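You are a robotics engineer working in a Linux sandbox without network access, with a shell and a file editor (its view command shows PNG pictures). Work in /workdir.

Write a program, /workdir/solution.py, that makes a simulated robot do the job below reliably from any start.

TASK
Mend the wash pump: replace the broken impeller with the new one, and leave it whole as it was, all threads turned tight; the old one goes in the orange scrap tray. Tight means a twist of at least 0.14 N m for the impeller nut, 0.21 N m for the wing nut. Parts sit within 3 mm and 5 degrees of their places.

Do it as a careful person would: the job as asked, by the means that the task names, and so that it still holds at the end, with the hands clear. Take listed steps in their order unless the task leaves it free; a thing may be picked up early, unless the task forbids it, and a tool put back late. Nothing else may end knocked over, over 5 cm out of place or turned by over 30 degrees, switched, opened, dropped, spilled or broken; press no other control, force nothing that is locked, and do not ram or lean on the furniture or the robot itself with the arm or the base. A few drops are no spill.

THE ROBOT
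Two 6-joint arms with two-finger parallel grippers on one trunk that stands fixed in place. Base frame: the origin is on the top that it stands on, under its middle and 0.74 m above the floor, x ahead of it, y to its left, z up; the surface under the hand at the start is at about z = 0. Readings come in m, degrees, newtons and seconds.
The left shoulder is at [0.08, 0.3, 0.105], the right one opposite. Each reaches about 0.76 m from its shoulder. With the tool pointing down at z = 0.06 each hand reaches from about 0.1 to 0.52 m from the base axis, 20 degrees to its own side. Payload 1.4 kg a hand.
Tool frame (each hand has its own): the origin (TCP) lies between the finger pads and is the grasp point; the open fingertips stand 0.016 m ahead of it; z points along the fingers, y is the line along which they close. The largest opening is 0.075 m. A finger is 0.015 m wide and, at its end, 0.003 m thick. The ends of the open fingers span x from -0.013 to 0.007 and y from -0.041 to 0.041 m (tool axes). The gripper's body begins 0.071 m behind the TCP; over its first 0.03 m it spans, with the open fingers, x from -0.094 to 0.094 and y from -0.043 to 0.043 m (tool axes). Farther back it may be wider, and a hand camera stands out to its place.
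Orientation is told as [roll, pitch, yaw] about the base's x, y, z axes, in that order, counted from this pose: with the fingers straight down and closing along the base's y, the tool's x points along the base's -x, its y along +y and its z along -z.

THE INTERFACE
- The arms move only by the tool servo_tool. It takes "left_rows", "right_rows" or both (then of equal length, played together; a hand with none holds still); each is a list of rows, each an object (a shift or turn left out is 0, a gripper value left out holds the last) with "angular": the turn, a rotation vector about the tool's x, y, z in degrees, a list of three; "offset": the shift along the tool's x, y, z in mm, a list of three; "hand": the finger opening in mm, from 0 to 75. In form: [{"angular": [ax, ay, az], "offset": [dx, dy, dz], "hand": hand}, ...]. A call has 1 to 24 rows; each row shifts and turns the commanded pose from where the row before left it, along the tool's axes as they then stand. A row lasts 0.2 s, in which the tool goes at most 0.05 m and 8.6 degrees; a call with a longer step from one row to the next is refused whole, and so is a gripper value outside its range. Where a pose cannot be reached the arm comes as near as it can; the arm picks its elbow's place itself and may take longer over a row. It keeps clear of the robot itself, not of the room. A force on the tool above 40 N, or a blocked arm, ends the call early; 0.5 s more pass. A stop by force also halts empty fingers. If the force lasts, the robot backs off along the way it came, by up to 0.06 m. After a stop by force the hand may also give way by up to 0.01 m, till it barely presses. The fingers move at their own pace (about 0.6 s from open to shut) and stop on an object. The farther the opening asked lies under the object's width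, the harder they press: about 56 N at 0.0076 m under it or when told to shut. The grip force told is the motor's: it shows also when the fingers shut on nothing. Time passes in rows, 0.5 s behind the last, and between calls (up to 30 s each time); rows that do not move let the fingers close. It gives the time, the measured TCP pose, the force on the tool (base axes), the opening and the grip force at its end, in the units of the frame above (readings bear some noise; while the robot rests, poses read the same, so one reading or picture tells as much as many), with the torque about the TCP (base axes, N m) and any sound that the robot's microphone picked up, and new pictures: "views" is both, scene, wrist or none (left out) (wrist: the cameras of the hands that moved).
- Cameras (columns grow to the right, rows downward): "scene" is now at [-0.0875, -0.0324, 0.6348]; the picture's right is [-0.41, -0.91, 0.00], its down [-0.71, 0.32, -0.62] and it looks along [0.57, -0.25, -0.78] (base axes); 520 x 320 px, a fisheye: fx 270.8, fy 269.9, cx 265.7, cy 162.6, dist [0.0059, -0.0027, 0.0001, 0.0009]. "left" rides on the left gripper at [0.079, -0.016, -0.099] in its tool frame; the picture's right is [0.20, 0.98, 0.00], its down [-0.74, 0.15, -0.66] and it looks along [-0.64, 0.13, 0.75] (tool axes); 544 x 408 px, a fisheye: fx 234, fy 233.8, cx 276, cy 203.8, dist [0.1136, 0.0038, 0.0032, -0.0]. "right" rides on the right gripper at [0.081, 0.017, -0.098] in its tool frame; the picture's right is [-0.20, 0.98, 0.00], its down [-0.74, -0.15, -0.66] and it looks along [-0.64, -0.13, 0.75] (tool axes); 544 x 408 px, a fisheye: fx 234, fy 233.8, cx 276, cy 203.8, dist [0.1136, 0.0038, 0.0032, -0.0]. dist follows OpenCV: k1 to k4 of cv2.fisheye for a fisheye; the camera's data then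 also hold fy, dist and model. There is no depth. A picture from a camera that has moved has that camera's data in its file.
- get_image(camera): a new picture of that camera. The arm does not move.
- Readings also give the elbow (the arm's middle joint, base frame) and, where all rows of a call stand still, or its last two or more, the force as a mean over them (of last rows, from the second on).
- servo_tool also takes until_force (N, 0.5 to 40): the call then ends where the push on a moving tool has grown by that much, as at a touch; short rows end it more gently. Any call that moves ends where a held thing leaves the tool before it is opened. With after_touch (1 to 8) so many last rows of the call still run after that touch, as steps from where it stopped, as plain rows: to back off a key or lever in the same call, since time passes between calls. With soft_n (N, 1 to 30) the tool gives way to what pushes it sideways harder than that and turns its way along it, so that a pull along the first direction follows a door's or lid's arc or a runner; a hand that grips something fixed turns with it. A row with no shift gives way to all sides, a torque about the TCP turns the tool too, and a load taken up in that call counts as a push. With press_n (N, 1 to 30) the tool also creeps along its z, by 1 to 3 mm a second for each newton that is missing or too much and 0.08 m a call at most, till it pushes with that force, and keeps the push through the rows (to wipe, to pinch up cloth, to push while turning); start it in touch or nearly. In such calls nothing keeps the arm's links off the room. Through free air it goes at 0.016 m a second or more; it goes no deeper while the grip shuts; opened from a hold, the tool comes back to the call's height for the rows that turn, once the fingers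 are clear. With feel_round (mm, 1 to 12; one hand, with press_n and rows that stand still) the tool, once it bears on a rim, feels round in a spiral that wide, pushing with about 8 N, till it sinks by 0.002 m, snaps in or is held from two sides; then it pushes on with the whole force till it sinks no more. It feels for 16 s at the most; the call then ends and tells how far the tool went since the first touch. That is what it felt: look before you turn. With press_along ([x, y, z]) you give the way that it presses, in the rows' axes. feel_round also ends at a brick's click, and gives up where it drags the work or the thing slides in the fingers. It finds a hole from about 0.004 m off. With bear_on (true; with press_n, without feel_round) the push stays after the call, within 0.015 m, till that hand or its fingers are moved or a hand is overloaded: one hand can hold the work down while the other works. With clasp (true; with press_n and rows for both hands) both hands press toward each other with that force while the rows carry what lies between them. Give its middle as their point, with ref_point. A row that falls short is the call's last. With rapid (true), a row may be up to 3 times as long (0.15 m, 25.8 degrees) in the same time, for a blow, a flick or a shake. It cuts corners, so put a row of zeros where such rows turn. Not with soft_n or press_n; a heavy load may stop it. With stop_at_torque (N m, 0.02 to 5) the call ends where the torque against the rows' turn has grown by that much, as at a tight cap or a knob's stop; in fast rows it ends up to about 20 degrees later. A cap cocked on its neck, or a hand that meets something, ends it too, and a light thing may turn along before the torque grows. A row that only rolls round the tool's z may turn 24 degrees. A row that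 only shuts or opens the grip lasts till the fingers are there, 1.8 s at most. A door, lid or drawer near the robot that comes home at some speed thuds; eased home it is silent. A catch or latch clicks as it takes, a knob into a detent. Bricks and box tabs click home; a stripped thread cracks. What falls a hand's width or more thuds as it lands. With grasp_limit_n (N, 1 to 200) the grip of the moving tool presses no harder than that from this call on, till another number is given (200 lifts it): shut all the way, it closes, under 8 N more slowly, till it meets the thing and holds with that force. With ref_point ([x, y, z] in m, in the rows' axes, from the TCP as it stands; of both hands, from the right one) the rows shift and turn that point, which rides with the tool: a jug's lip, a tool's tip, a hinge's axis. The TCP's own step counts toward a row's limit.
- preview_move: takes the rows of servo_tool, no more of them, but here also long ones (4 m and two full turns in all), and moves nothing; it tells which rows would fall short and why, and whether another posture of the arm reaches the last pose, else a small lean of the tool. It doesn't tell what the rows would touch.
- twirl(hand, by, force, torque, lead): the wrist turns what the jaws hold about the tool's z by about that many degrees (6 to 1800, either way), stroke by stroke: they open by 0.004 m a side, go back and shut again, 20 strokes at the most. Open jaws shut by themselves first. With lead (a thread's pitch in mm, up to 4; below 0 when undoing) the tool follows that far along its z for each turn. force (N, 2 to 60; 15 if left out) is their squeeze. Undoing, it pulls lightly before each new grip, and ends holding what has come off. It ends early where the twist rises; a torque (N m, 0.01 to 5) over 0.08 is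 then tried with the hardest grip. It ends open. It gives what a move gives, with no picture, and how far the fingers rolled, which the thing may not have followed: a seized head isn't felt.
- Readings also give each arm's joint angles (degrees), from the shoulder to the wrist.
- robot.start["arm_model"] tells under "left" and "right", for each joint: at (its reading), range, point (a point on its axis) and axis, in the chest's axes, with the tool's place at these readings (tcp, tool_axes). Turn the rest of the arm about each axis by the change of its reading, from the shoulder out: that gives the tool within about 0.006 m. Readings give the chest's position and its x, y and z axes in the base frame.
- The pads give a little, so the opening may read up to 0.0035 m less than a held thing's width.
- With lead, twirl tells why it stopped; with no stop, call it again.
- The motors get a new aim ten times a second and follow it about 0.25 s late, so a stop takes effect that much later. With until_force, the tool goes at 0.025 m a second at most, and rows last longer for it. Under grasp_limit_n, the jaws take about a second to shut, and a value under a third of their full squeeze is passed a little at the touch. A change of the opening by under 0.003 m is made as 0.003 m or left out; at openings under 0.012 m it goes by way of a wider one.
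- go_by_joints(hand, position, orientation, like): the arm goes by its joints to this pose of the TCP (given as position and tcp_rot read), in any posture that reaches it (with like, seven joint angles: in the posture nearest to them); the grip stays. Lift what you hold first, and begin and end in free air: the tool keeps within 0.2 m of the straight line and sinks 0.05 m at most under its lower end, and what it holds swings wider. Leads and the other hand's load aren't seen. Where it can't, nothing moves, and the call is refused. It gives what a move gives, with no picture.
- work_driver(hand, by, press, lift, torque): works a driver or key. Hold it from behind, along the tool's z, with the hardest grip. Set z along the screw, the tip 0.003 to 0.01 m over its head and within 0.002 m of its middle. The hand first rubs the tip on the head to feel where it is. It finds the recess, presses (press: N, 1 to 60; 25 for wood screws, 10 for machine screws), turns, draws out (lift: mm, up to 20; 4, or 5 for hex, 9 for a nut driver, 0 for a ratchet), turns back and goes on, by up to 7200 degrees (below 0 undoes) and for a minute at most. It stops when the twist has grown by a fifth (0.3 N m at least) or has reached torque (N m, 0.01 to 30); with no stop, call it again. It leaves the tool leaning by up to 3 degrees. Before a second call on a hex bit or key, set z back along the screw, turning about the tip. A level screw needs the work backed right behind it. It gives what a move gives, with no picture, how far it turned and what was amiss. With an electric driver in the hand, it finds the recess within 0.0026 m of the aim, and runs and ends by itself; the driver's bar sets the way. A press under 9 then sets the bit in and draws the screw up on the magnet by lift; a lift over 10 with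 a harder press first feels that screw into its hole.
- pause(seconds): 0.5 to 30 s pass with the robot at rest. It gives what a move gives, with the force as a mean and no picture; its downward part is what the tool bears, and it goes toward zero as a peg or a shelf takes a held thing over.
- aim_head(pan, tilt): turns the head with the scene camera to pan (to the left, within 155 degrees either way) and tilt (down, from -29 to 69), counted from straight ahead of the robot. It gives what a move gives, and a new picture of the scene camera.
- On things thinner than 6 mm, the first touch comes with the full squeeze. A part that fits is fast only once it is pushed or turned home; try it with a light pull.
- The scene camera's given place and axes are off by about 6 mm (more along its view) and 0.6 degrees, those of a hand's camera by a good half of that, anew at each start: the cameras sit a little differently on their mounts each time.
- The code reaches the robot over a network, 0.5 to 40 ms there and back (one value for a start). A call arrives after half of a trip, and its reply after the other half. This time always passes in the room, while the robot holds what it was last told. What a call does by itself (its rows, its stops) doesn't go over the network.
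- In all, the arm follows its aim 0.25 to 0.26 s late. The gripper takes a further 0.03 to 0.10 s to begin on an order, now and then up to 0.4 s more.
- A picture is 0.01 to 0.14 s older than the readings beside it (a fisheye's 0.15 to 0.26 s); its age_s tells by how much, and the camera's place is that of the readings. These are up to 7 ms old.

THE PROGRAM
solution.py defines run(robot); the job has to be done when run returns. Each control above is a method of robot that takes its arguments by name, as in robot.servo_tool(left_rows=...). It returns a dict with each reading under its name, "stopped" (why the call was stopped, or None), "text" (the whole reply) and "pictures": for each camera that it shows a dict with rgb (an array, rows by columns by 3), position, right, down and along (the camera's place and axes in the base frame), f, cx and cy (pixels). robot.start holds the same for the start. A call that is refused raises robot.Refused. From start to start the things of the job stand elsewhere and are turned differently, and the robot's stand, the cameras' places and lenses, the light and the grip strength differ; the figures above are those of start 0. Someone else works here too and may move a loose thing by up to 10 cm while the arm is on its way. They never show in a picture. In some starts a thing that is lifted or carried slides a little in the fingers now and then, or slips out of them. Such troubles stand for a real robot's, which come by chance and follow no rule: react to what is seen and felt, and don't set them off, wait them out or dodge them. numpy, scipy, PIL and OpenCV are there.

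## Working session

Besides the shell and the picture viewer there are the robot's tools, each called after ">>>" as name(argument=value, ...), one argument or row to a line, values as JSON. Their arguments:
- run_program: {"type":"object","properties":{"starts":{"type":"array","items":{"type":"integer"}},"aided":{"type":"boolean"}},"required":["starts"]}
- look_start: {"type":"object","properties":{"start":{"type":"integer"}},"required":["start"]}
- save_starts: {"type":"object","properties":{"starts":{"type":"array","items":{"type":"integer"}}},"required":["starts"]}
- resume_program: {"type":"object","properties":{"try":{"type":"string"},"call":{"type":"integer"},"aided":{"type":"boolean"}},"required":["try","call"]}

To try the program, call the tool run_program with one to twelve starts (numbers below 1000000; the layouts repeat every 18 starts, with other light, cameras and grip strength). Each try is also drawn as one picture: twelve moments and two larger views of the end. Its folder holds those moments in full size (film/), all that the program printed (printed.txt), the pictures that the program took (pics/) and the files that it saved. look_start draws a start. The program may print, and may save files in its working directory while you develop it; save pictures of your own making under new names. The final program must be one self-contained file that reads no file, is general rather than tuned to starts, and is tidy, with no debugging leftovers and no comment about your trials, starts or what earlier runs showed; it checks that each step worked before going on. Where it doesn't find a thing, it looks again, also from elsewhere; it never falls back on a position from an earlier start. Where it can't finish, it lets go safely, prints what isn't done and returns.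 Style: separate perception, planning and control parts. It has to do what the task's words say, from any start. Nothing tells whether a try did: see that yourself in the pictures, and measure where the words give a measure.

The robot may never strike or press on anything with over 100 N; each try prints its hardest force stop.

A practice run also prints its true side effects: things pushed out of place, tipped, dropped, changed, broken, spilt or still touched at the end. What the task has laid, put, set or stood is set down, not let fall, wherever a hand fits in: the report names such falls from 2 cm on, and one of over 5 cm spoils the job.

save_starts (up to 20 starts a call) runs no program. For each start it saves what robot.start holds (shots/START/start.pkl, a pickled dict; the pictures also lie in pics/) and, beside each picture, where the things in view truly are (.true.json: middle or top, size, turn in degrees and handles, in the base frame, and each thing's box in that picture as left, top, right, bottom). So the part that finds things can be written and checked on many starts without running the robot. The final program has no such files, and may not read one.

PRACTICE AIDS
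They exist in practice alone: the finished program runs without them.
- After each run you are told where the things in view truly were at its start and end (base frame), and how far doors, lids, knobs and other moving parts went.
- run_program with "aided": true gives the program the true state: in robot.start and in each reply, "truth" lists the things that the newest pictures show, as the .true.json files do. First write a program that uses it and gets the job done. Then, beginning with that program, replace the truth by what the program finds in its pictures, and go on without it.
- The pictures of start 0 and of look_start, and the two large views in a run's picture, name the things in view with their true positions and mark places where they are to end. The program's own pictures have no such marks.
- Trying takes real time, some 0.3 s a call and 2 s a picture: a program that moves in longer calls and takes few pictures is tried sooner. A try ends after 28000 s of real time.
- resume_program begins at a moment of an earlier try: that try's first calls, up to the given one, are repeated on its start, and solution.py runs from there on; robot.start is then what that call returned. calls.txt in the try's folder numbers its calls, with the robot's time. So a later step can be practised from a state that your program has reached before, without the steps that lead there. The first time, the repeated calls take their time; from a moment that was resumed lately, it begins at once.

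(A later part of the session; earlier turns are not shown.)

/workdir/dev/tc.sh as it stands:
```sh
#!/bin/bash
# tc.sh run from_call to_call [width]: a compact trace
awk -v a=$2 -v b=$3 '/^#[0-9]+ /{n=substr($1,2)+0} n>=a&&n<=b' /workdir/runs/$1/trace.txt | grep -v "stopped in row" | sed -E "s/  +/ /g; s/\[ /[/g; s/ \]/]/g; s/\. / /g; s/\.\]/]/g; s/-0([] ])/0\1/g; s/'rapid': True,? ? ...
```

```bash
cd /workdir && grep -n "====== step 1[3-9]\|TROUBLE" runs/028_start112/trace.txt | cut -c1-150 | head -12; a=$(grep "====== step 15" runs/028_start112/trace.txt | head -1 | sed -E 's/.*at call ([0-9]+).*/\1/'); dev/tc.sh 028_start112 $((a)) 704 230; cat /tmp/slides.py
```

```text
697:====== step 13 fit the wing nut at call 512 t 923 cpu 70
813:====== step 14 fit the wing nut at call 590 t 1071 cpu 75
933:====== step 15 fit the wing nut at call 670 t 1222 cpu 81
951:!!!!!! TROUBLE <run_path>.Trouble: the wing nut has slipped out of the fingers
964:!!!!!! TROUBLE <run_path>.Trouble: neither hand can take the wing nut and bring it on
968:!!!!!! TROUBLE <run_path>.Trouble: neither hand can take the wing nut and bring it on
972:!!!!!! TROUBLE <run_path>.Trouble: neither hand can take the wing nut and bring it on
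976:!!!!!! TROUBLE <run_path>.Trouble: neither hand can take the wing nut and bring it on
980:!!!!!! TROUBLE <run_path>.Trouble: neither hand can take the wing nut and bring it on
982:====== step 15 take the hands away at call 702 t 1319 cpu 134

#672 l 15r [42.0] p[364 159.5 68.3] yaw -65.0 lean 6.1 lag[-1.7 -0.4 -2.6] F[-0.1 0.2 0.7] T[0.05 -0.04 -0.03] o 41.9 g 0
 see@673 wing nut ok 0.75 n101 d[0.3 0.8 0.1 0.1 0.1 -0.1] /0.77 at [362.7 158.2 9.2] yaw 132.9 tilt 0.2 
#674 l 8r {UF: 15} p[363.5 159.6 34.1] yaw -65.0 lean 6.1 lag[-1.4 -0.5 -1.8] F[-0.2 0.8 1.2] T[0 -0.01 0.02] o 41.9 g 0
 see@675 wing nut ok 0.68 n96 d[0.1 -0.1 -0.4 0 -0.1 -0.1] /0.69 at [362.8 158.2 9] yaw 132.8 tilt 0.1 
#676 l 4r p[361.6 159.7 30.5] yaw -65.1 lean 6.0 lag[0.6 -0.5 -1.4] trim[-1 -0.7 0 -0.1 0.1 -0.1] F[0.6 0.2 0.9] T[0.04 0 0.02] o 41.9 g 0
#677 l 3r p[362.2 159.5 29.3] yaw -65.1 lean 6.1 lag[0.1 -0.3 -0.2] trim[-0.4 -1.2 -1.4 -0.2 0.1 -0.2] F[0 0.2 0.6] T[0 0.02 -0.03] o 41.9 g 0
#678 l 3r [8.9] p[362 158.8 28.5] yaw -65.4 lean 6.2 lag[0.2 0.4 0.6] trim[-0.4 -1.2 -1.4 -0.2 0.1 -0.2] F[-0.1 0.2 2] T[0.04 -0.03 -0.01] o 13.1 g 35
#679 l 5r {UF: 8} p[362.3 157.7 36.8] yaw -65.5 lean 6.3 lag[0 1.6 2.2] trim[-0.4 -1.2 -1.4 -0.2 0.1 -0.2] F[0.1 0.3 -1.1] T[0 -0.03 -0.01] o 13.1 g 35
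#680 l 4r {UF: 15} p[361.1 158.3 52.5] yaw -65.5 lean 6.2 lag[1.1 1 1.5] trim[-0.4 -1.2 -1.4 -0.2 0.1 -0.2] F[0.5 -0.2 -0.9] T[-0.03 -0.05 -0.02] o 13.1 g 35
 see@681 wing nut ok 0.68 n62 d[-0.2 0.3 0 0.3 0.1 3.9] /0.69 at [361.6 157.7 33.1] yaw 136.6 tilt 0.4 inhand [0.7 -0.1 16] 
 ! 683 heard: thud
#683 l 24r p[348.5 136.1 177.6] yaw -47.2 lean 6.9 lag[0 0 0] F[0.4 -0.3 -0.3] T[0.01 -0.04 0.01] o 8.4 g 0
!!!!!! TROUBLE <run_path>.Trouble: the wing nut has slipped out of the fingers
#684 l 3r [42.0] p[348.5 136.2 177.6] yaw -47.3 lean 6.9 lag[0 -0.1 0] F[-0.1 0 0.2] T[0.01 -0.03 -0.02] o 42.4 g 0
#685 l 3r {UF: 15} p[349.2 135.6 184.1] yaw -47.3 lean 7.1 lag[-0.7 0.5 0.9] F[-2.4 1.2 -2] T[0 0.04 0.02] o 42.4 g 0
#687 l 5r [75.0] p[339.4 140.7 132.4] yaw -29.8 lean 0.2 lag[1 -0.9 -2.4] F[-0.8 0.4 -0.2] T[0.01 0.03 0.02] o 75.0 g 0
 search@688 wing nut NO [] [] [] at [349.2 134.9 158.1] yaw 154.8 tilt 1.2 15.5s 
#690 l 12r [75.0] p[339.7 140 129.2] yaw -99.4 lean 0.2 lag[0.7 -0.2 0.8] F[1.8 -1 0.7] T[-0.02 0.03 0.02] o 75.0 g 0
 search@691 wing nut NO [] [] [] at [349.2 134.9 158.1] yaw 154.8 tilt 1.2 16.1s 
#693 l 22r [75.0] p[340.4 139.2 129.5] yaw 40.1 lean 0.1 lag[0.1 0.6 0.5] F[-0.9 0.2 -0.3] T[-0.01 -0.02 -0.01] o 75.0 g 0
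 search@694 wing nut ok TOPPLED [] [0.63] [] at [426.8 19 14.3] yaw 109.6 tilt 87.5 15.4s 
#696 l 11r [75.0] p[418.6 27.7 102] yaw -2.6 lean 7.8 lag[-0.9 -1.9 -2.1] F[-1.6 1.1 -0.4] T[-0.02 -0.01 0] o 75.0 g 0
 search@697 wing nut ok TOPPLED [] [0.73] [0.7] at [428 15.9 12.7] yaw 106.1 tilt 88.3 3.7s 
 plan wing nut -> on_pump: None 0.1s
 plan wing nut -> on_board: None 0.1s
!!!!!! TROUBLE <run_path>.Trouble: neither hand can take the wing nut and bring it on
#698 l 8r {UF: 15} p[417.7 27.2 148.8] yaw -3.1 lean 12.6 lag[-0.6 -0.7 1.1] F[1.7 -1.5 1.1] T[-0.02 0.01 -0.01] o 75.0 g 0
 plan wing nut -> on_pump: None 0.1s
 plan wing nut -> on_board: None 0.1s
!!!!!! TROUBLE <run_path>.Trouble: neither hand can take the wing nut and bring it on
#699 l 6r {UF: 15} p[415.9 27.9 188.2] yaw -3.8 lean 18.5 lag[0.4 -0.9 -2.4] F[-2.7 1.6 -2.1] T[-0.01 -0.01 0.03] o 75.0 g 0
 plan wing nut -> on_pump: None 0.1s
 plan wing nut -> on_board: None 0.1s
!!!!!! TROUBLE <run_path>.Trouble: neither hand can take the wing nut and bring it on
#700 l 3r {UF: 15} p[415.9 27.9 188.2] yaw -3.8 lean 18.5 lag[0.4 -0.9 -2.4] F[-2.7 1.7 -1.8] T[-0.02 -0.01 -0.03] o 75.0 g 0
 plan wing nut -> on_pump: None 0.1s
 plan wing nut -> on_board: None 0.1s
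!!!!!! TROUBLE <run_path>.Trouble: neither hand can take the wing nut and bring it on
#701 l 3r {UF: 15} p[416 27.9 188.2] yaw -3.8 lean 18.5 lag[0.3 -0.9 -2.4] F[-2.4 1.7 -1.8] T[0.01 -0.01 0.01] o 75.0 g 0
 plan wing nut -> on_pump: None 0.1s
 plan wing nut -> on_board: None 0.1s
!!!!!! TROUBLE <run_path>.Trouble: neither hand can take the wing nut and bring it on
#702 l 3r {UF: 15} p[416 27.9 188.2] yaw -3.8 lean 18.5 lag[0.3 -0.9 -2.4] F[-1.9 1.6 -1.8] T[-0.03 -0.04 0.01] o 75.0 g 0
====== step 15 take the hands away at call 702 t 1319 cpu 134
#704 l 22r p[207.4 512.1 183.6] yaw 55.1 lean 4.9 lag[1 0.3 1.3] F[1.3 1.7 1.3] T[0.01 0.01 -0.02] o 75.0 g 0
====== end t 1325 calls 704 cpu 135
import re,glob,sys,numpy as np
np.set_printoptions(precision=1,suppress=True,linewidth=200)
def vec(s): return np.array([float(x) for x in s.split()])
for run in sorted(sum([glob.glob('runs/'+p+'_*') for p in sys.argv[1:]],[])):
    L=open(run+'/trace.txt').read().split('\n'); step=None; out=[]; n=0
    for i,l in enumerate(L):
        m=re.match(r'====== step (\d+)',l)
        if m: step=int(m[1])
        m=re.match(r'\s+see@(\d+) (.*?) (ok|NO) (\S+) n\d+ d\[(.*?)\] / (\S+) n\d+ d\[(.*?)\]',l)
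        if m:
            held='inhand' in L[i+1]; a,b=float(m[4]),float(m[6]); d=vec(m[7] if b>a+0.1 else m[5]); n+=held
            if m[3]=='NO' or b>a+0.1 or held and (np.linalg.norm(d[:3])>2 or np.linalg.norm(d[3:5])>3):
                out.append(f"   s{step}@{m[1]} {m[2]} {'HELD' if held else ''} {m[3]} {a}/{b} d{d}")
    print(run[5:],'steps',step,'held looks',n); print('\n'.join(out[:7])) if out else 0
```

```bash
cd /workdir; ls; wc -l src/*; cat mk.sh; cat src/g_planning.py
```

```text
__pycache__
dev
kin.py
mk.sh
montage.py
pics
runs
shots
solution.py
src
start0
v
   130 src/a_geometry.py
   137 src/b_shapes.py
   150 src/c_parts.py
   195 src/d_vision.py
   231 src/e_belief.py
   290 src/f_world.py
   258 src/g_planning.py
   220 src/h_hand.py
   132 src/i_lookout.py
   157 src/j_nuts.py
   249 src/k_mechanic.py
   102 src/l_job.py
  2251 total
#!/bin/bash
# dev build: sources + given dev files
cd /workdir; cat src/*.py "$@" > solution.py; python3 -m py_compile solution.py && wc -l solution.py
# ======================================================================================
# Planning: how parts are held, where they are put, and ways that keep the gripper clear
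# ======================================================================================

FINGERTIP = np.array([(7.0, 0, 16), (-13, 0, 16)])
PIN_TOPS = [stud + STUD_TOP * UP for stud in STUDS] + [SHAFT_TOP * UP]
MOST_LEAN = 38.0      # with its fingertips on the board, the gripper's body still clears it at this lean


def down(position, yaw):
    """The tool pointing straight down, with its camera looking towards `yaw`."""
    return pose(position, turn((0, 0, yaw)) @ TOOL_DOWN)


def tool_yaw(T):
    return heading(T[:3, 1]) - 90


def hold_of(kind, yaw, pitch):
    """The tool's pose in the frame of a part that it holds, pitched about the line of closing."""
    T = down((kind.tips + 16) * UP, yaw)
    T = turned(T, -pitch * T[:3, 1], (kind.tips + 6) * UP)
    return raised(T, kind.tips - carry(T, FINGERTIP)[:, 2].min())


def toppled_hold(part, yaw, side, lean):
    """The hold across the widest of a part that has fallen over; the fingers close along `yaw` and lean about it."""
    points = part_points(part.kind)
    widest = points[points[:, 0] > points[:, 0].max() - 0.5, 2].mean()
    spot = np.r_[carry(part.place, (widest + 3) * UP)[:2], carry(part.place, points)[:, 2].min() - 1]
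    T = turned(down(np.zeros(3), yaw + 90 * side), lean * direction(yaw), np.zeros(3))
    corner = min(carry(T, FINGERTIP), key=lambda corner: corner[2])
    return inverse(part.place) @ shifted(T, spot - corner)


def righting_pose(part):
    """The tool's pose over a spot on the ground that brings the toppled part in it nearest to upright."""
    leaning = [pose(axes=turn((0, lean, 0)) @ TOOL_DOWN) for lean in (-MOST_LEAN, MOST_LEAN)]
    T = min(leaning, key=lambda T: tilt_of(T @ part.T))
    points = carry(T @ part.T, part_points(part.kind))
    return shifted(T, -np.r_[points[:, :2].mean(0), min(points[:, 2].min(), carry(T, FINGERTIP)[:, 2].min())])


def within_reach(tool, T, slack=3.0, most=55.0):
    """T with the fingers leaning away from the arm's base as far as the wrist needs it, or None."""
    axis, fingertips, lean = direction(tool.chain.bearing(T[:3, 3]) - 90), carry(T, (0, 0, 10)), 0.0
    while lean <= most:
        candidate = turned(T, lean * axis, fingertips)
        slacks = tool.slacks(candidate)
        lack = slack - slacks[:5].min()
        if lack <= 0:
            return candidate if slacks[5] > 0 else None
        lean += min(0.2 + lack / 2, 4)
    return None


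def skin(corners, spacing):
    """Points all over the convex hull of some corners."""
    points = []
    for triangle in corners[ConvexHull(corners).simplices]:
        count = int(np.linalg.norm(triangle - np.roll(triangle, 1, 0), axis=1).max() / spacing) + 1
        shares = np.array([(a, b, count - a - b) for a in range(count + 1) for b in range(count + 1 - a)])
        points.append(shares @ triangle / count)
    points = np.vstack([corners] + points)
    return points[np.unique(np.round(points / (0.7 * spacing)), axis=0, return_index=True)[1]]


@lru_cache(maxsize=None)
def gripper_points(opening, camera_side):
    spacings = (5, 9, 5, 9, 16, 18, 16)
    return np.vstack([skin(*pair) for pair in zip(gripper_pieces(opening, camera_side), spacings)])


@lru_cache(maxsize=None)
def gripper_bulk(camera_side):
    """The gripper without its fingers."""
    shape = Shape()
    for piece in gripper_pieces(0, camera_side)[4:]:
        shape.block(piece)
    return shape


@lru_cache(maxsize=None)
def part_points(kind):
    rims = [carry(solid.frame, [solid.radius * direction(angle) + z * UP
                                for angle in range(0, 360, 20) for z in (solid.low, solid.high)])
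            for solid in kind.shape.solids if isinstance(solid, Tube)]
    return np.vstack(rims + [kind.shape.edges[:, :3]])


def clearance(points, T, obstacles):
    return obstacles.distance(carry(T, points)).min()


class Planner:
    PITCHES = (0, 2, 4, 6, 8, 11, 14, 18, 22, 26, 30)
    MARGIN = 14.0
    PUMP_BERTH = 185.0    # from the pump's axis to a parked part, so that the gripper's body clears the pump

    def __init__(self, world, tools):
        self.world, self.tools = world, tools
        profile = (FAR_LIMIT, 0), (FAR_LIMIT + 110, 270), (900, 270), (900, 0)
        beyond = [(x, y, z) for x, z in profile for y in (-900, 900)]
        self.room = Shape().block(beyond).tube(50, -50, 100).tube(38, 0, 700, frame=pose(axes=turn((0, -10, 0))))
        for tool in tools:
            self.room.tube(62, -50, 150, frame=pose(tool.chain.foot))

    def obstacles(self, without=None):
        shape = Shape().add(self.room)
        for thing in self.world.others(without):
            if not thing.held:
                shape.add(thing.kind.shape, thing.place, False)
        return shape

    def nearest_tools(self, point):
        return sorted(self.tools, key=lambda tool: flat_distance(tool.chain.foot, point))

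    def route(self, tool, start, goal, points):
        """Joint angles that lead up, across and down with the points clear of everything, or None."""
        first, last, obstacles = tool.angles_for(start, tool.angles), tool.angles_for(goal), self.obstacles()
        ends = [(T[:3, 3], clearance(points, T, obstacles) - 2) for T in (start, goal)]

        def is_clear(a, b):
            for share in np.linspace(0, 1, int(np.abs(b - a).max() / 3) + 3)[1:]:
                T = tool.place_at(a + (b - a) * share)
                needed = min([self.MARGIN] + [room + 0.25 * flat_distance(end, T[:3, 3]) for end, room in ends])
                if clearance(points, T, obstacles) < needed:
                    return False
            return True

        def above(T, height):
            lifts = np.linspace(0, height - T[2, 3], int(np.ceil((height - T[2, 3] - 5) / 54)) + 1)[1:]
            poses = [within_reach(tool, raised(T, lift)) for lift in lifts]
            return [None if each is None else tool.angles_for(each) for each in poses]

        if flat_distance(start[:3, 3], goal[:3, 3]) < 30 and is_clear(first, last):
            return [last]
        lowest = max(start[2, 3], goal[2, 3], BOARD + 45 + start[2, 3] - carry(start, points)[:, 2].min())
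        for height in lowest + np.arange(0, 200, 25):
            waypoints = above(start, height) + above(goal, height)[::-1] + [last]
            if all(angles is not None for angles in waypoints) and all(map(is_clear, [first] + waypoints, waypoints)):
                return waypoints
        return None

    @staticmethod
    def can_reach(tool, part, T):
        """Plans made before a part is in the hand keep more to spare, since the hold comes out a little off."""
        return (tool.slacks(T) > ([0.3] * 5 + [2] if part.held else [1.3] * 5 + [8])).all()

    def room_from_pins(self, tool, T):
        """The pump's pins are thin enough to pass between the gripper's points, so they get a test of their own."""
        return clearance(PIN_TOPS, inverse(T) @ self.world.pump.place, gripper_bulk(tool.camera_side)) - 3

    def awkwardness(self, tool, part, T, lift, obstacles):
        """The cost of taking or leaving a part with the tool at T; infinite where that cannot be done."""
        if not (self.can_reach(tool, part, raised(T, lift)) and self.can_reach(tool, part, T)):
            return np.inf
        points = gripper_points(int(part.kind.gape), tool.camera_side)
        room = min(clearance(points[points[:, 2] < 8], T, obstacles), self.room_from_pins(tool, T))
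        twist = abs(wrap(tool_yaw(T) - tool.chain.bearing(T[:3, 3])))
        return twist / 30 + max(0, 16 - room) + 40 * abs(T[2, 1]) if room > (0.5 if part.held else 2) else np.inf

    def handiest(self, tool, part, hold, places, lift):
        """The best of some places for a part that is held so, or None."""
        obstacles = self.obstacles(part)
        options = [(self.awkwardness(tool, part, place @ hold, lift, obstacles), place) for place in places]
        cost, place = min(options, key=lambda option: option[0])
        return place if cost < np.inf else None

    def turned_ways(self, tool, hold, place):
        """A place turned about its axis so that the tool faces in various ways."""
        ahead = tool.chain.bearing(place[:3, 3]) - tool_yaw(place @ hold)
        return [place @ upright(0, 0, 0, ahead + twist) for twist in range(-90, 91, 30)]

    def on_pump(self, tool, part, hold):
        """The part's place on the pump, if the tool can bring it there."""
        seat, lift = self.world.pump.place @ part.seat, part.kind.entry + 4
        if part.kind.tight:
            ways = self.turned_ways(tool, hold, seat)
            slack = min(tool.slacks(raised(way @ hold, lift)).min() for way in ways[2:5])
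            return ways[-1] if slack > (-0.5 if part.held else 0.5) else None
        keeps_its_turn = part.kind in (HOUSING, GUIDE_RING)
        return self.handiest(tool, part, hold, [seat] if keeps_its_turn else self.turned_ways(tool, hold, seat), lift)

    def spinning_hold(self, tool, nut):
        """The most upright hold with which a tool can turn a nut on the pump, or None."""
        holds = (hold_of(nut.kind, 0, pitch) for pitch in self.PITCHES)
        return next((hold for hold in holds if self.on_pump(tool, nut, hold) is not None), None)

    def in_tray(self, tool, part, hold):
        floor = upright(*self.world.tray.position + TRAY_FLOOR * UP)
        return self.handiest(tool, part, hold, self.turned_ways(tool, hold, floor), 10)

    def on_board(self, tool, part, hold):
        """A free place on the board; a part that is in the hand already can make do with less."""
        places = (self.free_place(tool, part, hold, ease) for ease in ((0, 1) if part.held else (0,)))
        return next((place for place in places if place is not None), None)

    def free_place(self, tool, part, hold, ease):
        """Large parts stay near the pump, small ones go to the far edge."""
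        world, kind = self.world, part.kind
        spots = world.cells[world.bare & (world.cells[:, :2] % 15 == 5).all(1)]
        away = np.hypot(*(spots - world.pump.position)[:, :2].T)
        reach = np.hypot(*(spots - tool.chain.foot)[:, :2].T)
        order = np.argsort(away + 3 * np.maximum(reach - 350, 0) - (2 * spots[:, 0] if kind.radius < 20 else 0))
        apart = away > self.PUMP_BERTH - 0.3 * kind.radius - 15 * ease
        order = order[(apart & (reach > 175) & (reach < 470 + 50 * ease))[order]]
        obstacles, tried = self.obstacles(part), []
        for spot in spots[order]:
            if obstacles.distance([spot + 5 * UP])[0] < min(kind.radius, 50) + 28:
                continue
            if any(flat_distance(spot, other) < 30 for other in tried):
                continue
            ways = [upright(*spot, yaw_of(part.place))] if kind is HOUSING else self.turned_ways(tool, hold, pose(spot))
            if self.has_room(part, ways[0], obstacles, 18 - 10 * ease):
                place = self.handiest(tool, part, hold, ways, 10)
                tried.append(spot)
                if place is not None or len(tried) == 5 + 10 * ease:
                    return place
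        return None

    def has_room(self, part, place, obstacles, margin):
        rim = [part.kind.radius * direction(angle) for angle in range(0, 360, 15)]
        points = carry(place, part_points(HOUSING) if part.kind is HOUSING else rim)
        return self.world.is_bare(points, margin) and obstacles.distance(points).min() > margin + 6

    def toppled_grasp(self, part, obstacles):
        """The more the gripper leans in taking a toppled part, the nearer to upright it can set it down."""
        yaws = range(0, 360, 45) if tilt_of(part.place) > 135 else [yaw_of(part.place)]
        plans = [(tool, toppled_hold(part, yaw, side, lean), lean)
                 for tool in self.tools for yaw in yaws for side in (-1, 1) for lean in (26, 18, 10, 2)]
        costs = [self.awkwardness(tool, part, part.place @ hold, 10, obstacles) - lean / 3
                 for tool, hold, lean in plans]
        return plans[np.argmin(costs)][:2] if min(costs) < np.inf else None

    def grasp(self, part, destination):
        """A tool and a hold with which a part can be taken and brought to its destination, or None."""
        kind, obstacles = part.kind, self.obstacles(part)
        if part.toppled:
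            return self.toppled_grasp(part, obstacles)
        seated = part.parent is self.world.pump
        for pitch in self.PITCHES:
            for tool in self.nearest_tools(part.position):
                ahead = tool.chain.bearing(part.position) - yaw_of(part.place)
                yaws = (-WING_LAG, 180 - WING_LAG) if kind is WING_NUT else ahead + np.arange(-105, 106, 15)
                holds = [hold_of(kind, yaw, pitch) for yaw in yaws]
                if seated and kind.tight:
                    holds = holds[:1] if self.on_pump(tool, part, holds[0]) is not None else []
                else:
                    lift = kind.entry + 4 if seated else 10
                    costs = [self.awkwardness(tool, part, part.place @ hold, lift, obstacles) for hold in holds]
                    holds = [holds[index] for index in np.argsort(costs) if costs[index] < np.inf]
                for hold in holds[:len(holds) if kind in (HOUSING, GUIDE_RING) and not seated else 1]:
                    if destination(tool, part, hold) is not None:
                        return tool, hold
        return None
```

```bash
cd /workdir; cat src/f_world.py
```

```text
# ======================================================================================
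# Perception: the things of the job, how they are followed and how they are found
# ======================================================================================

NEAR_LIMIT, FAR_LIMIT = 80, 490      # the work is done between these distances ahead of the robot


def spots_near(centre, reach, level=BOARD):
    offsets = 45.0 * np.arange(-int(reach / 45), int(reach / 45) + 1)
    return [(centre[0] + x, centre[1] + y, level) for x in offsets for y in offsets
            if np.hypot(x, y) <= reach + 20 and NEAR_LIMIT < centre[0] + x < FAR_LIMIT]


class Thing(Frame):
    """A thing stands in the base frame, or rides on the pump or in a hand."""

    def __init__(self, belief, kind, seat=None):
        super().__init__(belief)
        self.kind, self.seat = kind, seat
        self.lost, self.toppled = True, False
        self.landmark = False     # whether its edges count in fitting what it rides on
        self.unwound = 0.0        # of a nut on the pump: the turns from its seat
        self.askew = False        # of a nut on the pump: whether it has to come off again
        self.torque = 0.0         # of a nut on the pump: the torque that was read in tightening it

    @property
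    def held(self):
        return isinstance(self.parent, ToolFrame)

    @property
    def mishap(self):
        """The covariance of a slide in the fingers, or of a small push."""
        if self.held:
            return self.in_fingers((2.5, 0.3, 2.5, 1.5, 6, 3))
        if self.kind is MOTOR:
            return spread((4, 4, 0.3, 0.2, 0.2, 2))
        return spread((5, 5, 2, 2, 2, 6))

    def take(self, tool):
        """The fingers have shut on it, which has set it square and midway between them."""
        T = inverse(tool.place) @ self.place
        T = turned(T, (np.degrees(np.arcsin(T[1, 2])) * -1, 0, 0), carry(T, self.kind.tips * UP))
        self.put(tool, shifted(T, (0, -carry(T, self.kind.tips * UP)[1], 0)), np.zeros(6))
        self.belief.loosen(self.slot, self.in_fingers((0.7, 0.2, 0.7, 0.8, 1.5, 5 if self.kind is WING_NUT else 1)))
        self.landmark = self.askew = False

    def in_fingers(self, sigmas):
        """The covariance of errors along and about the axes of the tool that holds it."""
        return spread(sigmas, inverse(self.T) @ pose((0, 0, 10)))

    def lose(self, place):
        """All that is known is that it was last about there."""
        self.put(None, place, np.ones(6))
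        self.lost = True

    def stand(self):
        """The hand has let it go on something level."""
        self.hand_over(None, (0.5, 0.5, 0.5, 0, 0, 2))
        self.displace(inverse(self.T) @ upright(*self.position, yaw_of(self.T)))
        self.belief.remap(self.slot, np.diag([1.0, 1, 1, 0, 0, 1]))
        self.loosen((0, 0, 0, 0.5, 0.5, 0))


class World:
    SURE = 0.44           # the support from which a fit is believed where the thing was expected
    SURER = 0.5           # the same for a large thing that was searched for
    SUREST = 0.57         # and for a small one

    def __init__(self):
        self.belief = Belief()
        self.pump, self.tray = Thing(self.belief, MOTOR), Thing(self.belief, TRAY)
        self.housing = Thing(self.belief, HOUSING, pose(PLATE * UP))
        self.ring = Thing(self.belief, GUIDE_RING, pose(PLATE * UP))
        self.cap = Thing(self.belief, CAP, pose(CAP_SEAT * UP))
        self.old = Thing(self.belief, OLD_IMPELLER, pose(IMPELLER_SEAT * UP))
        self.new = Thing(self.belief, NEW_IMPELLER, pose(IMPELLER_SEAT * UP))
        self.nuts = [Thing(self.belief, WING_NUT, pose(stud + WING_SEAT * UP)) for stud in STUDS]
        fitted = [self.housing, self.ring, self.cap, self.old] + self.nuts
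        self.things = [self.pump, self.tray, self.new] + fitted
        for part in fitted:
            part.put(self.pump, part.seat, (0.1, 0.1, 0.1, 0.1, 0.1, 0.1))
            part.lost, part.landmark = False, part.kind is not WING_NUT
        self.cells = np.array([(x, y, BOARD) for x in range(NEAR_LIMIT, FAR_LIMIT, 5) for y in range(-640, 641, 5)])
        self.bare = np.zeros(len(self.cells), bool)

    def others(self, thing=None):
        """The things, apart from one and what rides on it, whose places are known."""
        return [other for other in self.things if other is not thing and not other.lost
                and not (other.parent is self.pump and (thing is self.pump or self.pump.lost))]

    def off_seat(self, part):
        """A part's pose in the frame of its seat."""
        return inverse(self.pump.place @ part.seat) @ part.place

    def sits_right(self, part):
        off = self.off_seat(part)
        return part.parent is self.pump and np.linalg.norm(off[:3, 3]) < 2.5 and tilt_of(off) < 3.5

    def is_scrapped(self):
        """Whether the old impeller lies in the tray."""
        offset = carry(inverse(self.tray.place), self.old.position)
        return self.old.parent is None and np.abs(offset[:2]).max() < 32 and offset[2] < TRAY_FLOOR + 8

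    def looks(self, thing):
        shape = Shape().add(thing.kind.shape)
        for rider in self.things:
            if rider.parent is thing and not rider.lost:
                shape.add(rider.kind.shape, rider.T, rider.landmark)
        return shape

    def screen(self, view, thing=None):
        """All that may hide a thing, in the camera's frame."""
        screen, back = Shape().add(view.screen), inverse(view.camera.place)
        for other in self.others(thing):
            screen.add(other.kind.shape, back @ other.place, False)
        return screen

    def colour_share(self, view, kind, T, screen):
        """How much of a thing has its colour; a half if too little of it shows."""
        radius, height = kind.face
        points = carry(T, [radius * direction(angle) + height * UP for angle in range(0, 360, 15)])
        points = points[view.shows(points, screen)]
        if len(points) < 5:
            return 0.5
        warmth, greenness = view.tints(points)
        return np.mean((kind.warmth[0] < warmth) & (warmth < kind.warmth[1]) & (greenness < kind.greenest))

    @staticmethod
    def is_reversed(view, kind, T, screen):
        """Whether the impeller nut, which is open only at its foot, shows the other end than a pose would have it."""
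        eye = inverse(T)[:3, 3] - kind.height / 2 * UP
        end = kind.height * UP if eye[2] > 0 else np.zeros(3)
        rings = carry(T, [[end + radius * direction(angle) for angle in range(0, 360, 45)] for radius in (1, 2.5, 7)])
        if kind is not CAP or abs(eye[2]) < 0.3 * np.linalg.norm(eye) or not view.shows(rings, screen).all():
            return False
        brightness = view.colours(view.project(rings)).sum(-1)
        return (np.percentile(brightness[:2], 25) < 0.55 * np.median(brightness[2])) == (eye[2] > 0)

    def see_fingers(self, view, tool, opening):
        """Corrects the place of a hand's camera by the fingers; tells whether they were found."""
        T, covariance = self.belief.expect(tool, view.camera)
        fit = Fitter(view, finger_edges(opening, inverse(T)[:3, 3]), Shape(), T, covariance).best(5)
        if fit.support > self.SURE:
            self.belief.absorb(tool, view.camera, fit)
        return fit.support > self.SURE

    def see(self, view, thing):
        """Corrects the belief by a picture; tells whether the thing is about where it was expected."""
        shape, screen = self.looks(thing), self.screen(view, thing)
        T, covariance = self.belief.expect(thing, view.camera)
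        fit = Fitter(view, shape, screen, T, covariance).best()
        upset = Fitter(view, shape, screen, T, covariance + thing.mishap).best()
        moved = upset.support > max(fit.support + 0.1, self.SURE)
        fit = upset if moved else fit
        if fit.support < self.SURE or self.colour_share(view, thing.kind, fit.T, screen) < 0.5:
            return False
        if thing.parent is None and self.is_reversed(view, thing.kind, fit.T, screen):
            return False
        if moved:
            self.belief.loosen(thing.slot, thing.mishap)
        self.belief.absorb(thing, view.camera, fit)
        return True

    def turn_scores(self, view, thing):
        """How well the picture agrees with each turn of a thing about its axis, in steps of five degrees."""
        T, covariance = self.belief.expect(thing, view.camera)
        return Fitter(view, thing.kind.shape, self.screen(view, thing), T, covariance).turn_scores(T, thing.kind.period)

    def search(self, view, thing, *areas):
        """Looks for a thing that rests anywhere in some areas, each a list of spots; tells whether it is there."""
        finders = [Finder(self, view, thing, rest) for rest in (np.eye(4),) + thing.kind.tumbles]
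        finds = [(fit, finder) for finder in finders for spots in areas for fit in finder.finds(spots)]
        if not finds:
            return False
        fit, finder = max(finds, key=lambda find: find[0].support)
        ground, rocking = view.camera.place @ fit.T, {MOTOR: 0.15, TRAY: 1.5}.get(thing.kind, 5)
        if finder.is_on_pump(fit.T):
            thing.put(None, ground, (10, 10, 10, 10, 10, 10))
        else:
            level = upright(*ground[:2, 3], BOARD, yaw_of(ground))
            thing.put(None, level, (30, 30, 0.3 + rocking / 2, rocking, rocking * (1 + 2 * finder.on_side), 10))
        thing.displace(finder.rest)
        thing.lost, thing.toppled = False, tilt_of(finder.rest) > 45
        fitter = Fitter(view, self.looks(thing), finder.screen, *self.belief.expect(thing, view.camera))
        self.belief.absorb(thing, view.camera, fitter.refine(fit.T @ finder.rest))
        return True

    def follow(self, view, thing):
        """Looks where a thing should be, and round there if it has been moved; tells whether it is there."""
        return self.see(view, thing) or self.search(view, thing, spots_near(thing.position, 135))

    def search_seat(self, view, part):
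        """Looks for a lost part on its seat; tells whether it is there."""
        was, height = part.place, np.clip(part.unwound, 0, THREAD)
        part.put(self.pump, raised(part.seat, height), (0.7, 0.7, 1.5, 1, 1, 1))
        part.landmark = part.toppled = False
        if part.kind is WING_NUT:
            part.displace(upright(0, 0, 0, 5 * np.argmax(self.turn_scores(view, part))))
        elif part.kind is GUIDE_RING:
            part.displace(upright(0, 0, 0, yaw_of(inverse(part.place) @ was)))
        part.lost = False
        if not (self.see(view, part) and np.hypot(*self.off_seat(part)[:2, 3]) < 3):
            part.lose(was)
        return not part.lost

    def spots_on_pump(self):
        return [spot for level in (PLATE, CAP_SEAT, WING_SEAT)
                for spot in spots_near(self.pump.position, 50, self.pump.position[2] + level)]

    def map_board(self, view, within=None):
        """Notes which cells of the board the picture shows bare."""
        chosen = np.nonzero(np.ones(len(self.cells)) if within is None else within)[0]
        back, screen = inverse(view.camera.place), self.screen(view)
        for angle in (0, 90, 180, 270):
            chosen = chosen[view.shows(carry(back, self.cells[chosen] + 6 * direction(angle)), screen)]
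        if len(chosen):
            warmth, greenness = view.tints(carry(back, self.cells[chosen]))
            self.bare[chosen] = (greenness > GREEN) & (warmth > -0.2)

    def is_bare(self, points, margin):
        """Whether the board is bare under some points and a little way round them."""
        low, high = points.min(0)[:2] - margin, points.max(0)[:2] + margin
        under = ((self.cells[:, :2] >= low) & (self.cells[:, :2] <= high)).all(1)
        return low[0] > NEAR_LIMIT and self.bare[under].mean() > 0.985


class Finder:
    """Searches a picture for a thing that rests in a certain way. Poses are those of the ground under it."""

    def __init__(self, world, view, thing, rest):
        self.world, self.view, self.thing, self.rest = world, view, thing, rest
        self.shape, self.screen = Shape().add(world.looks(thing), rest), world.screen(view, thing)
        self.on_side = abs(rest[2, 2]) < 0.5
        self.period = 360 if self.on_side else thing.kind.period

    def fitter(self, T, sigmas):
        return Fitter(self.view, self.shape, self.screen, T, spread(sigmas))

    def colour_share(self, T):
        return self.world.colour_share(self.view, self.thing.kind, T @ self.rest, self.screen)

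    def is_on_pump(self, T):
        return (self.view.camera.place @ T)[2, 3] > BOARD + PLATE / 2

    def is_possible(self, T):
        """Whether the thing would be in the work space, in nothing else, and enough in sight to be told."""
        kind = self.thing.kind
        middle = carry(T @ self.rest, [kind.height / 2 * UP])
        in_sight = self.view.shows(carry(T, self.shape.edges[:, :3]), self.screen).mean()
        return (NEAR_LIMIT < (self.view.camera.place @ T)[0, 3] < FAR_LIMIT and self.screen.distance(middle)[0] > 3
                and in_sight > (0.85 if kind.radius < 20 else 0.5))

    def leads(self, spots):
        """Poses near the spots where the picture has edges like the thing's, the likeliest first."""
        thing, back = self.thing, inverse(self.view.camera.place)
        guesses = [back @ upright(*spot, 0 if self.period else yaw_of(thing.place)) for spot in spots]
        if thing.kind is TRAY:
            guesses = [T @ upright(0, 0, 0, yaw) for T in guesses if self.colour_share(T) > 0.5
                       for yaw in range(0, 90, 10)]
        elif self.on_side:
            guesses = [T @ upright(0, 0, 0, yaw) for T in guesses for yaw in range(0, 360, 15)]
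        leads = [lead for T in guesses for lead in self.fitter(T, (9, 9, 0.5, 0.3, 0.3, 0.3)).starts(2)]
        taken = [carry(back, other.position) for other in self.world.others(thing) if other.kind.radius < 50]
        for _, T in sorted(leads, key=lambda lead: -lead[0]):
            if all(np.linalg.norm(T[:3, 3] - other) > 8 for other in taken):
                taken.append(T[:3, 3])
                if self.colour_share(T) > 0.55 and self.is_possible(T):
                    yield T

    def fit(self, T):
        """The best fit near a lead, with the thing turned in any way on the ground."""
        sigmas = (5, 5, 8, 12, 12, 6) if self.is_on_pump(T) else (5, 5, 5, 4, 4 + 8 * self.on_side, 6)
        fitter = self.fitter(T, sigmas)
        fit = fitter.refine(T, (5, 4, 3, 2, 1.5, 1.5))
        if not self.period:
            return fit
        scores = fitter.turn_scores(fit.T, self.period)
        peaks = np.where((scores >= np.roll(scores, 1)) & (scores >= np.roll(scores, -1)), scores, 0)
        guesses = [fit.T @ upright(0, 0, 0, 5 * index) for index in np.argsort(-peaks)[:3]]
        return max([fit] + [self.fitter(guess, sigmas).refine(guess) for guess in guesses], key=lambda f: f.support)

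    def finds(self, spots):
        """The fits near the spots that can be believed."""
        needed = World.SURER if self.thing.kind.radius > 50 else World.SUREST
        fits = [self.fit(T) for T in islice(self.leads(spots), 5 if self.thing.kind.radius > 50 else 8)]
        return [fit for fit in fits if fit.support > needed and fit.count > 0.3 * len(self.shape.edges)
                and self.colour_share(fit.T) > 0.75 and self.is_possible(fit.T)
                and not World.is_reversed(self.view, self.thing.kind, fit.T @ self.rest, self.screen)]
```

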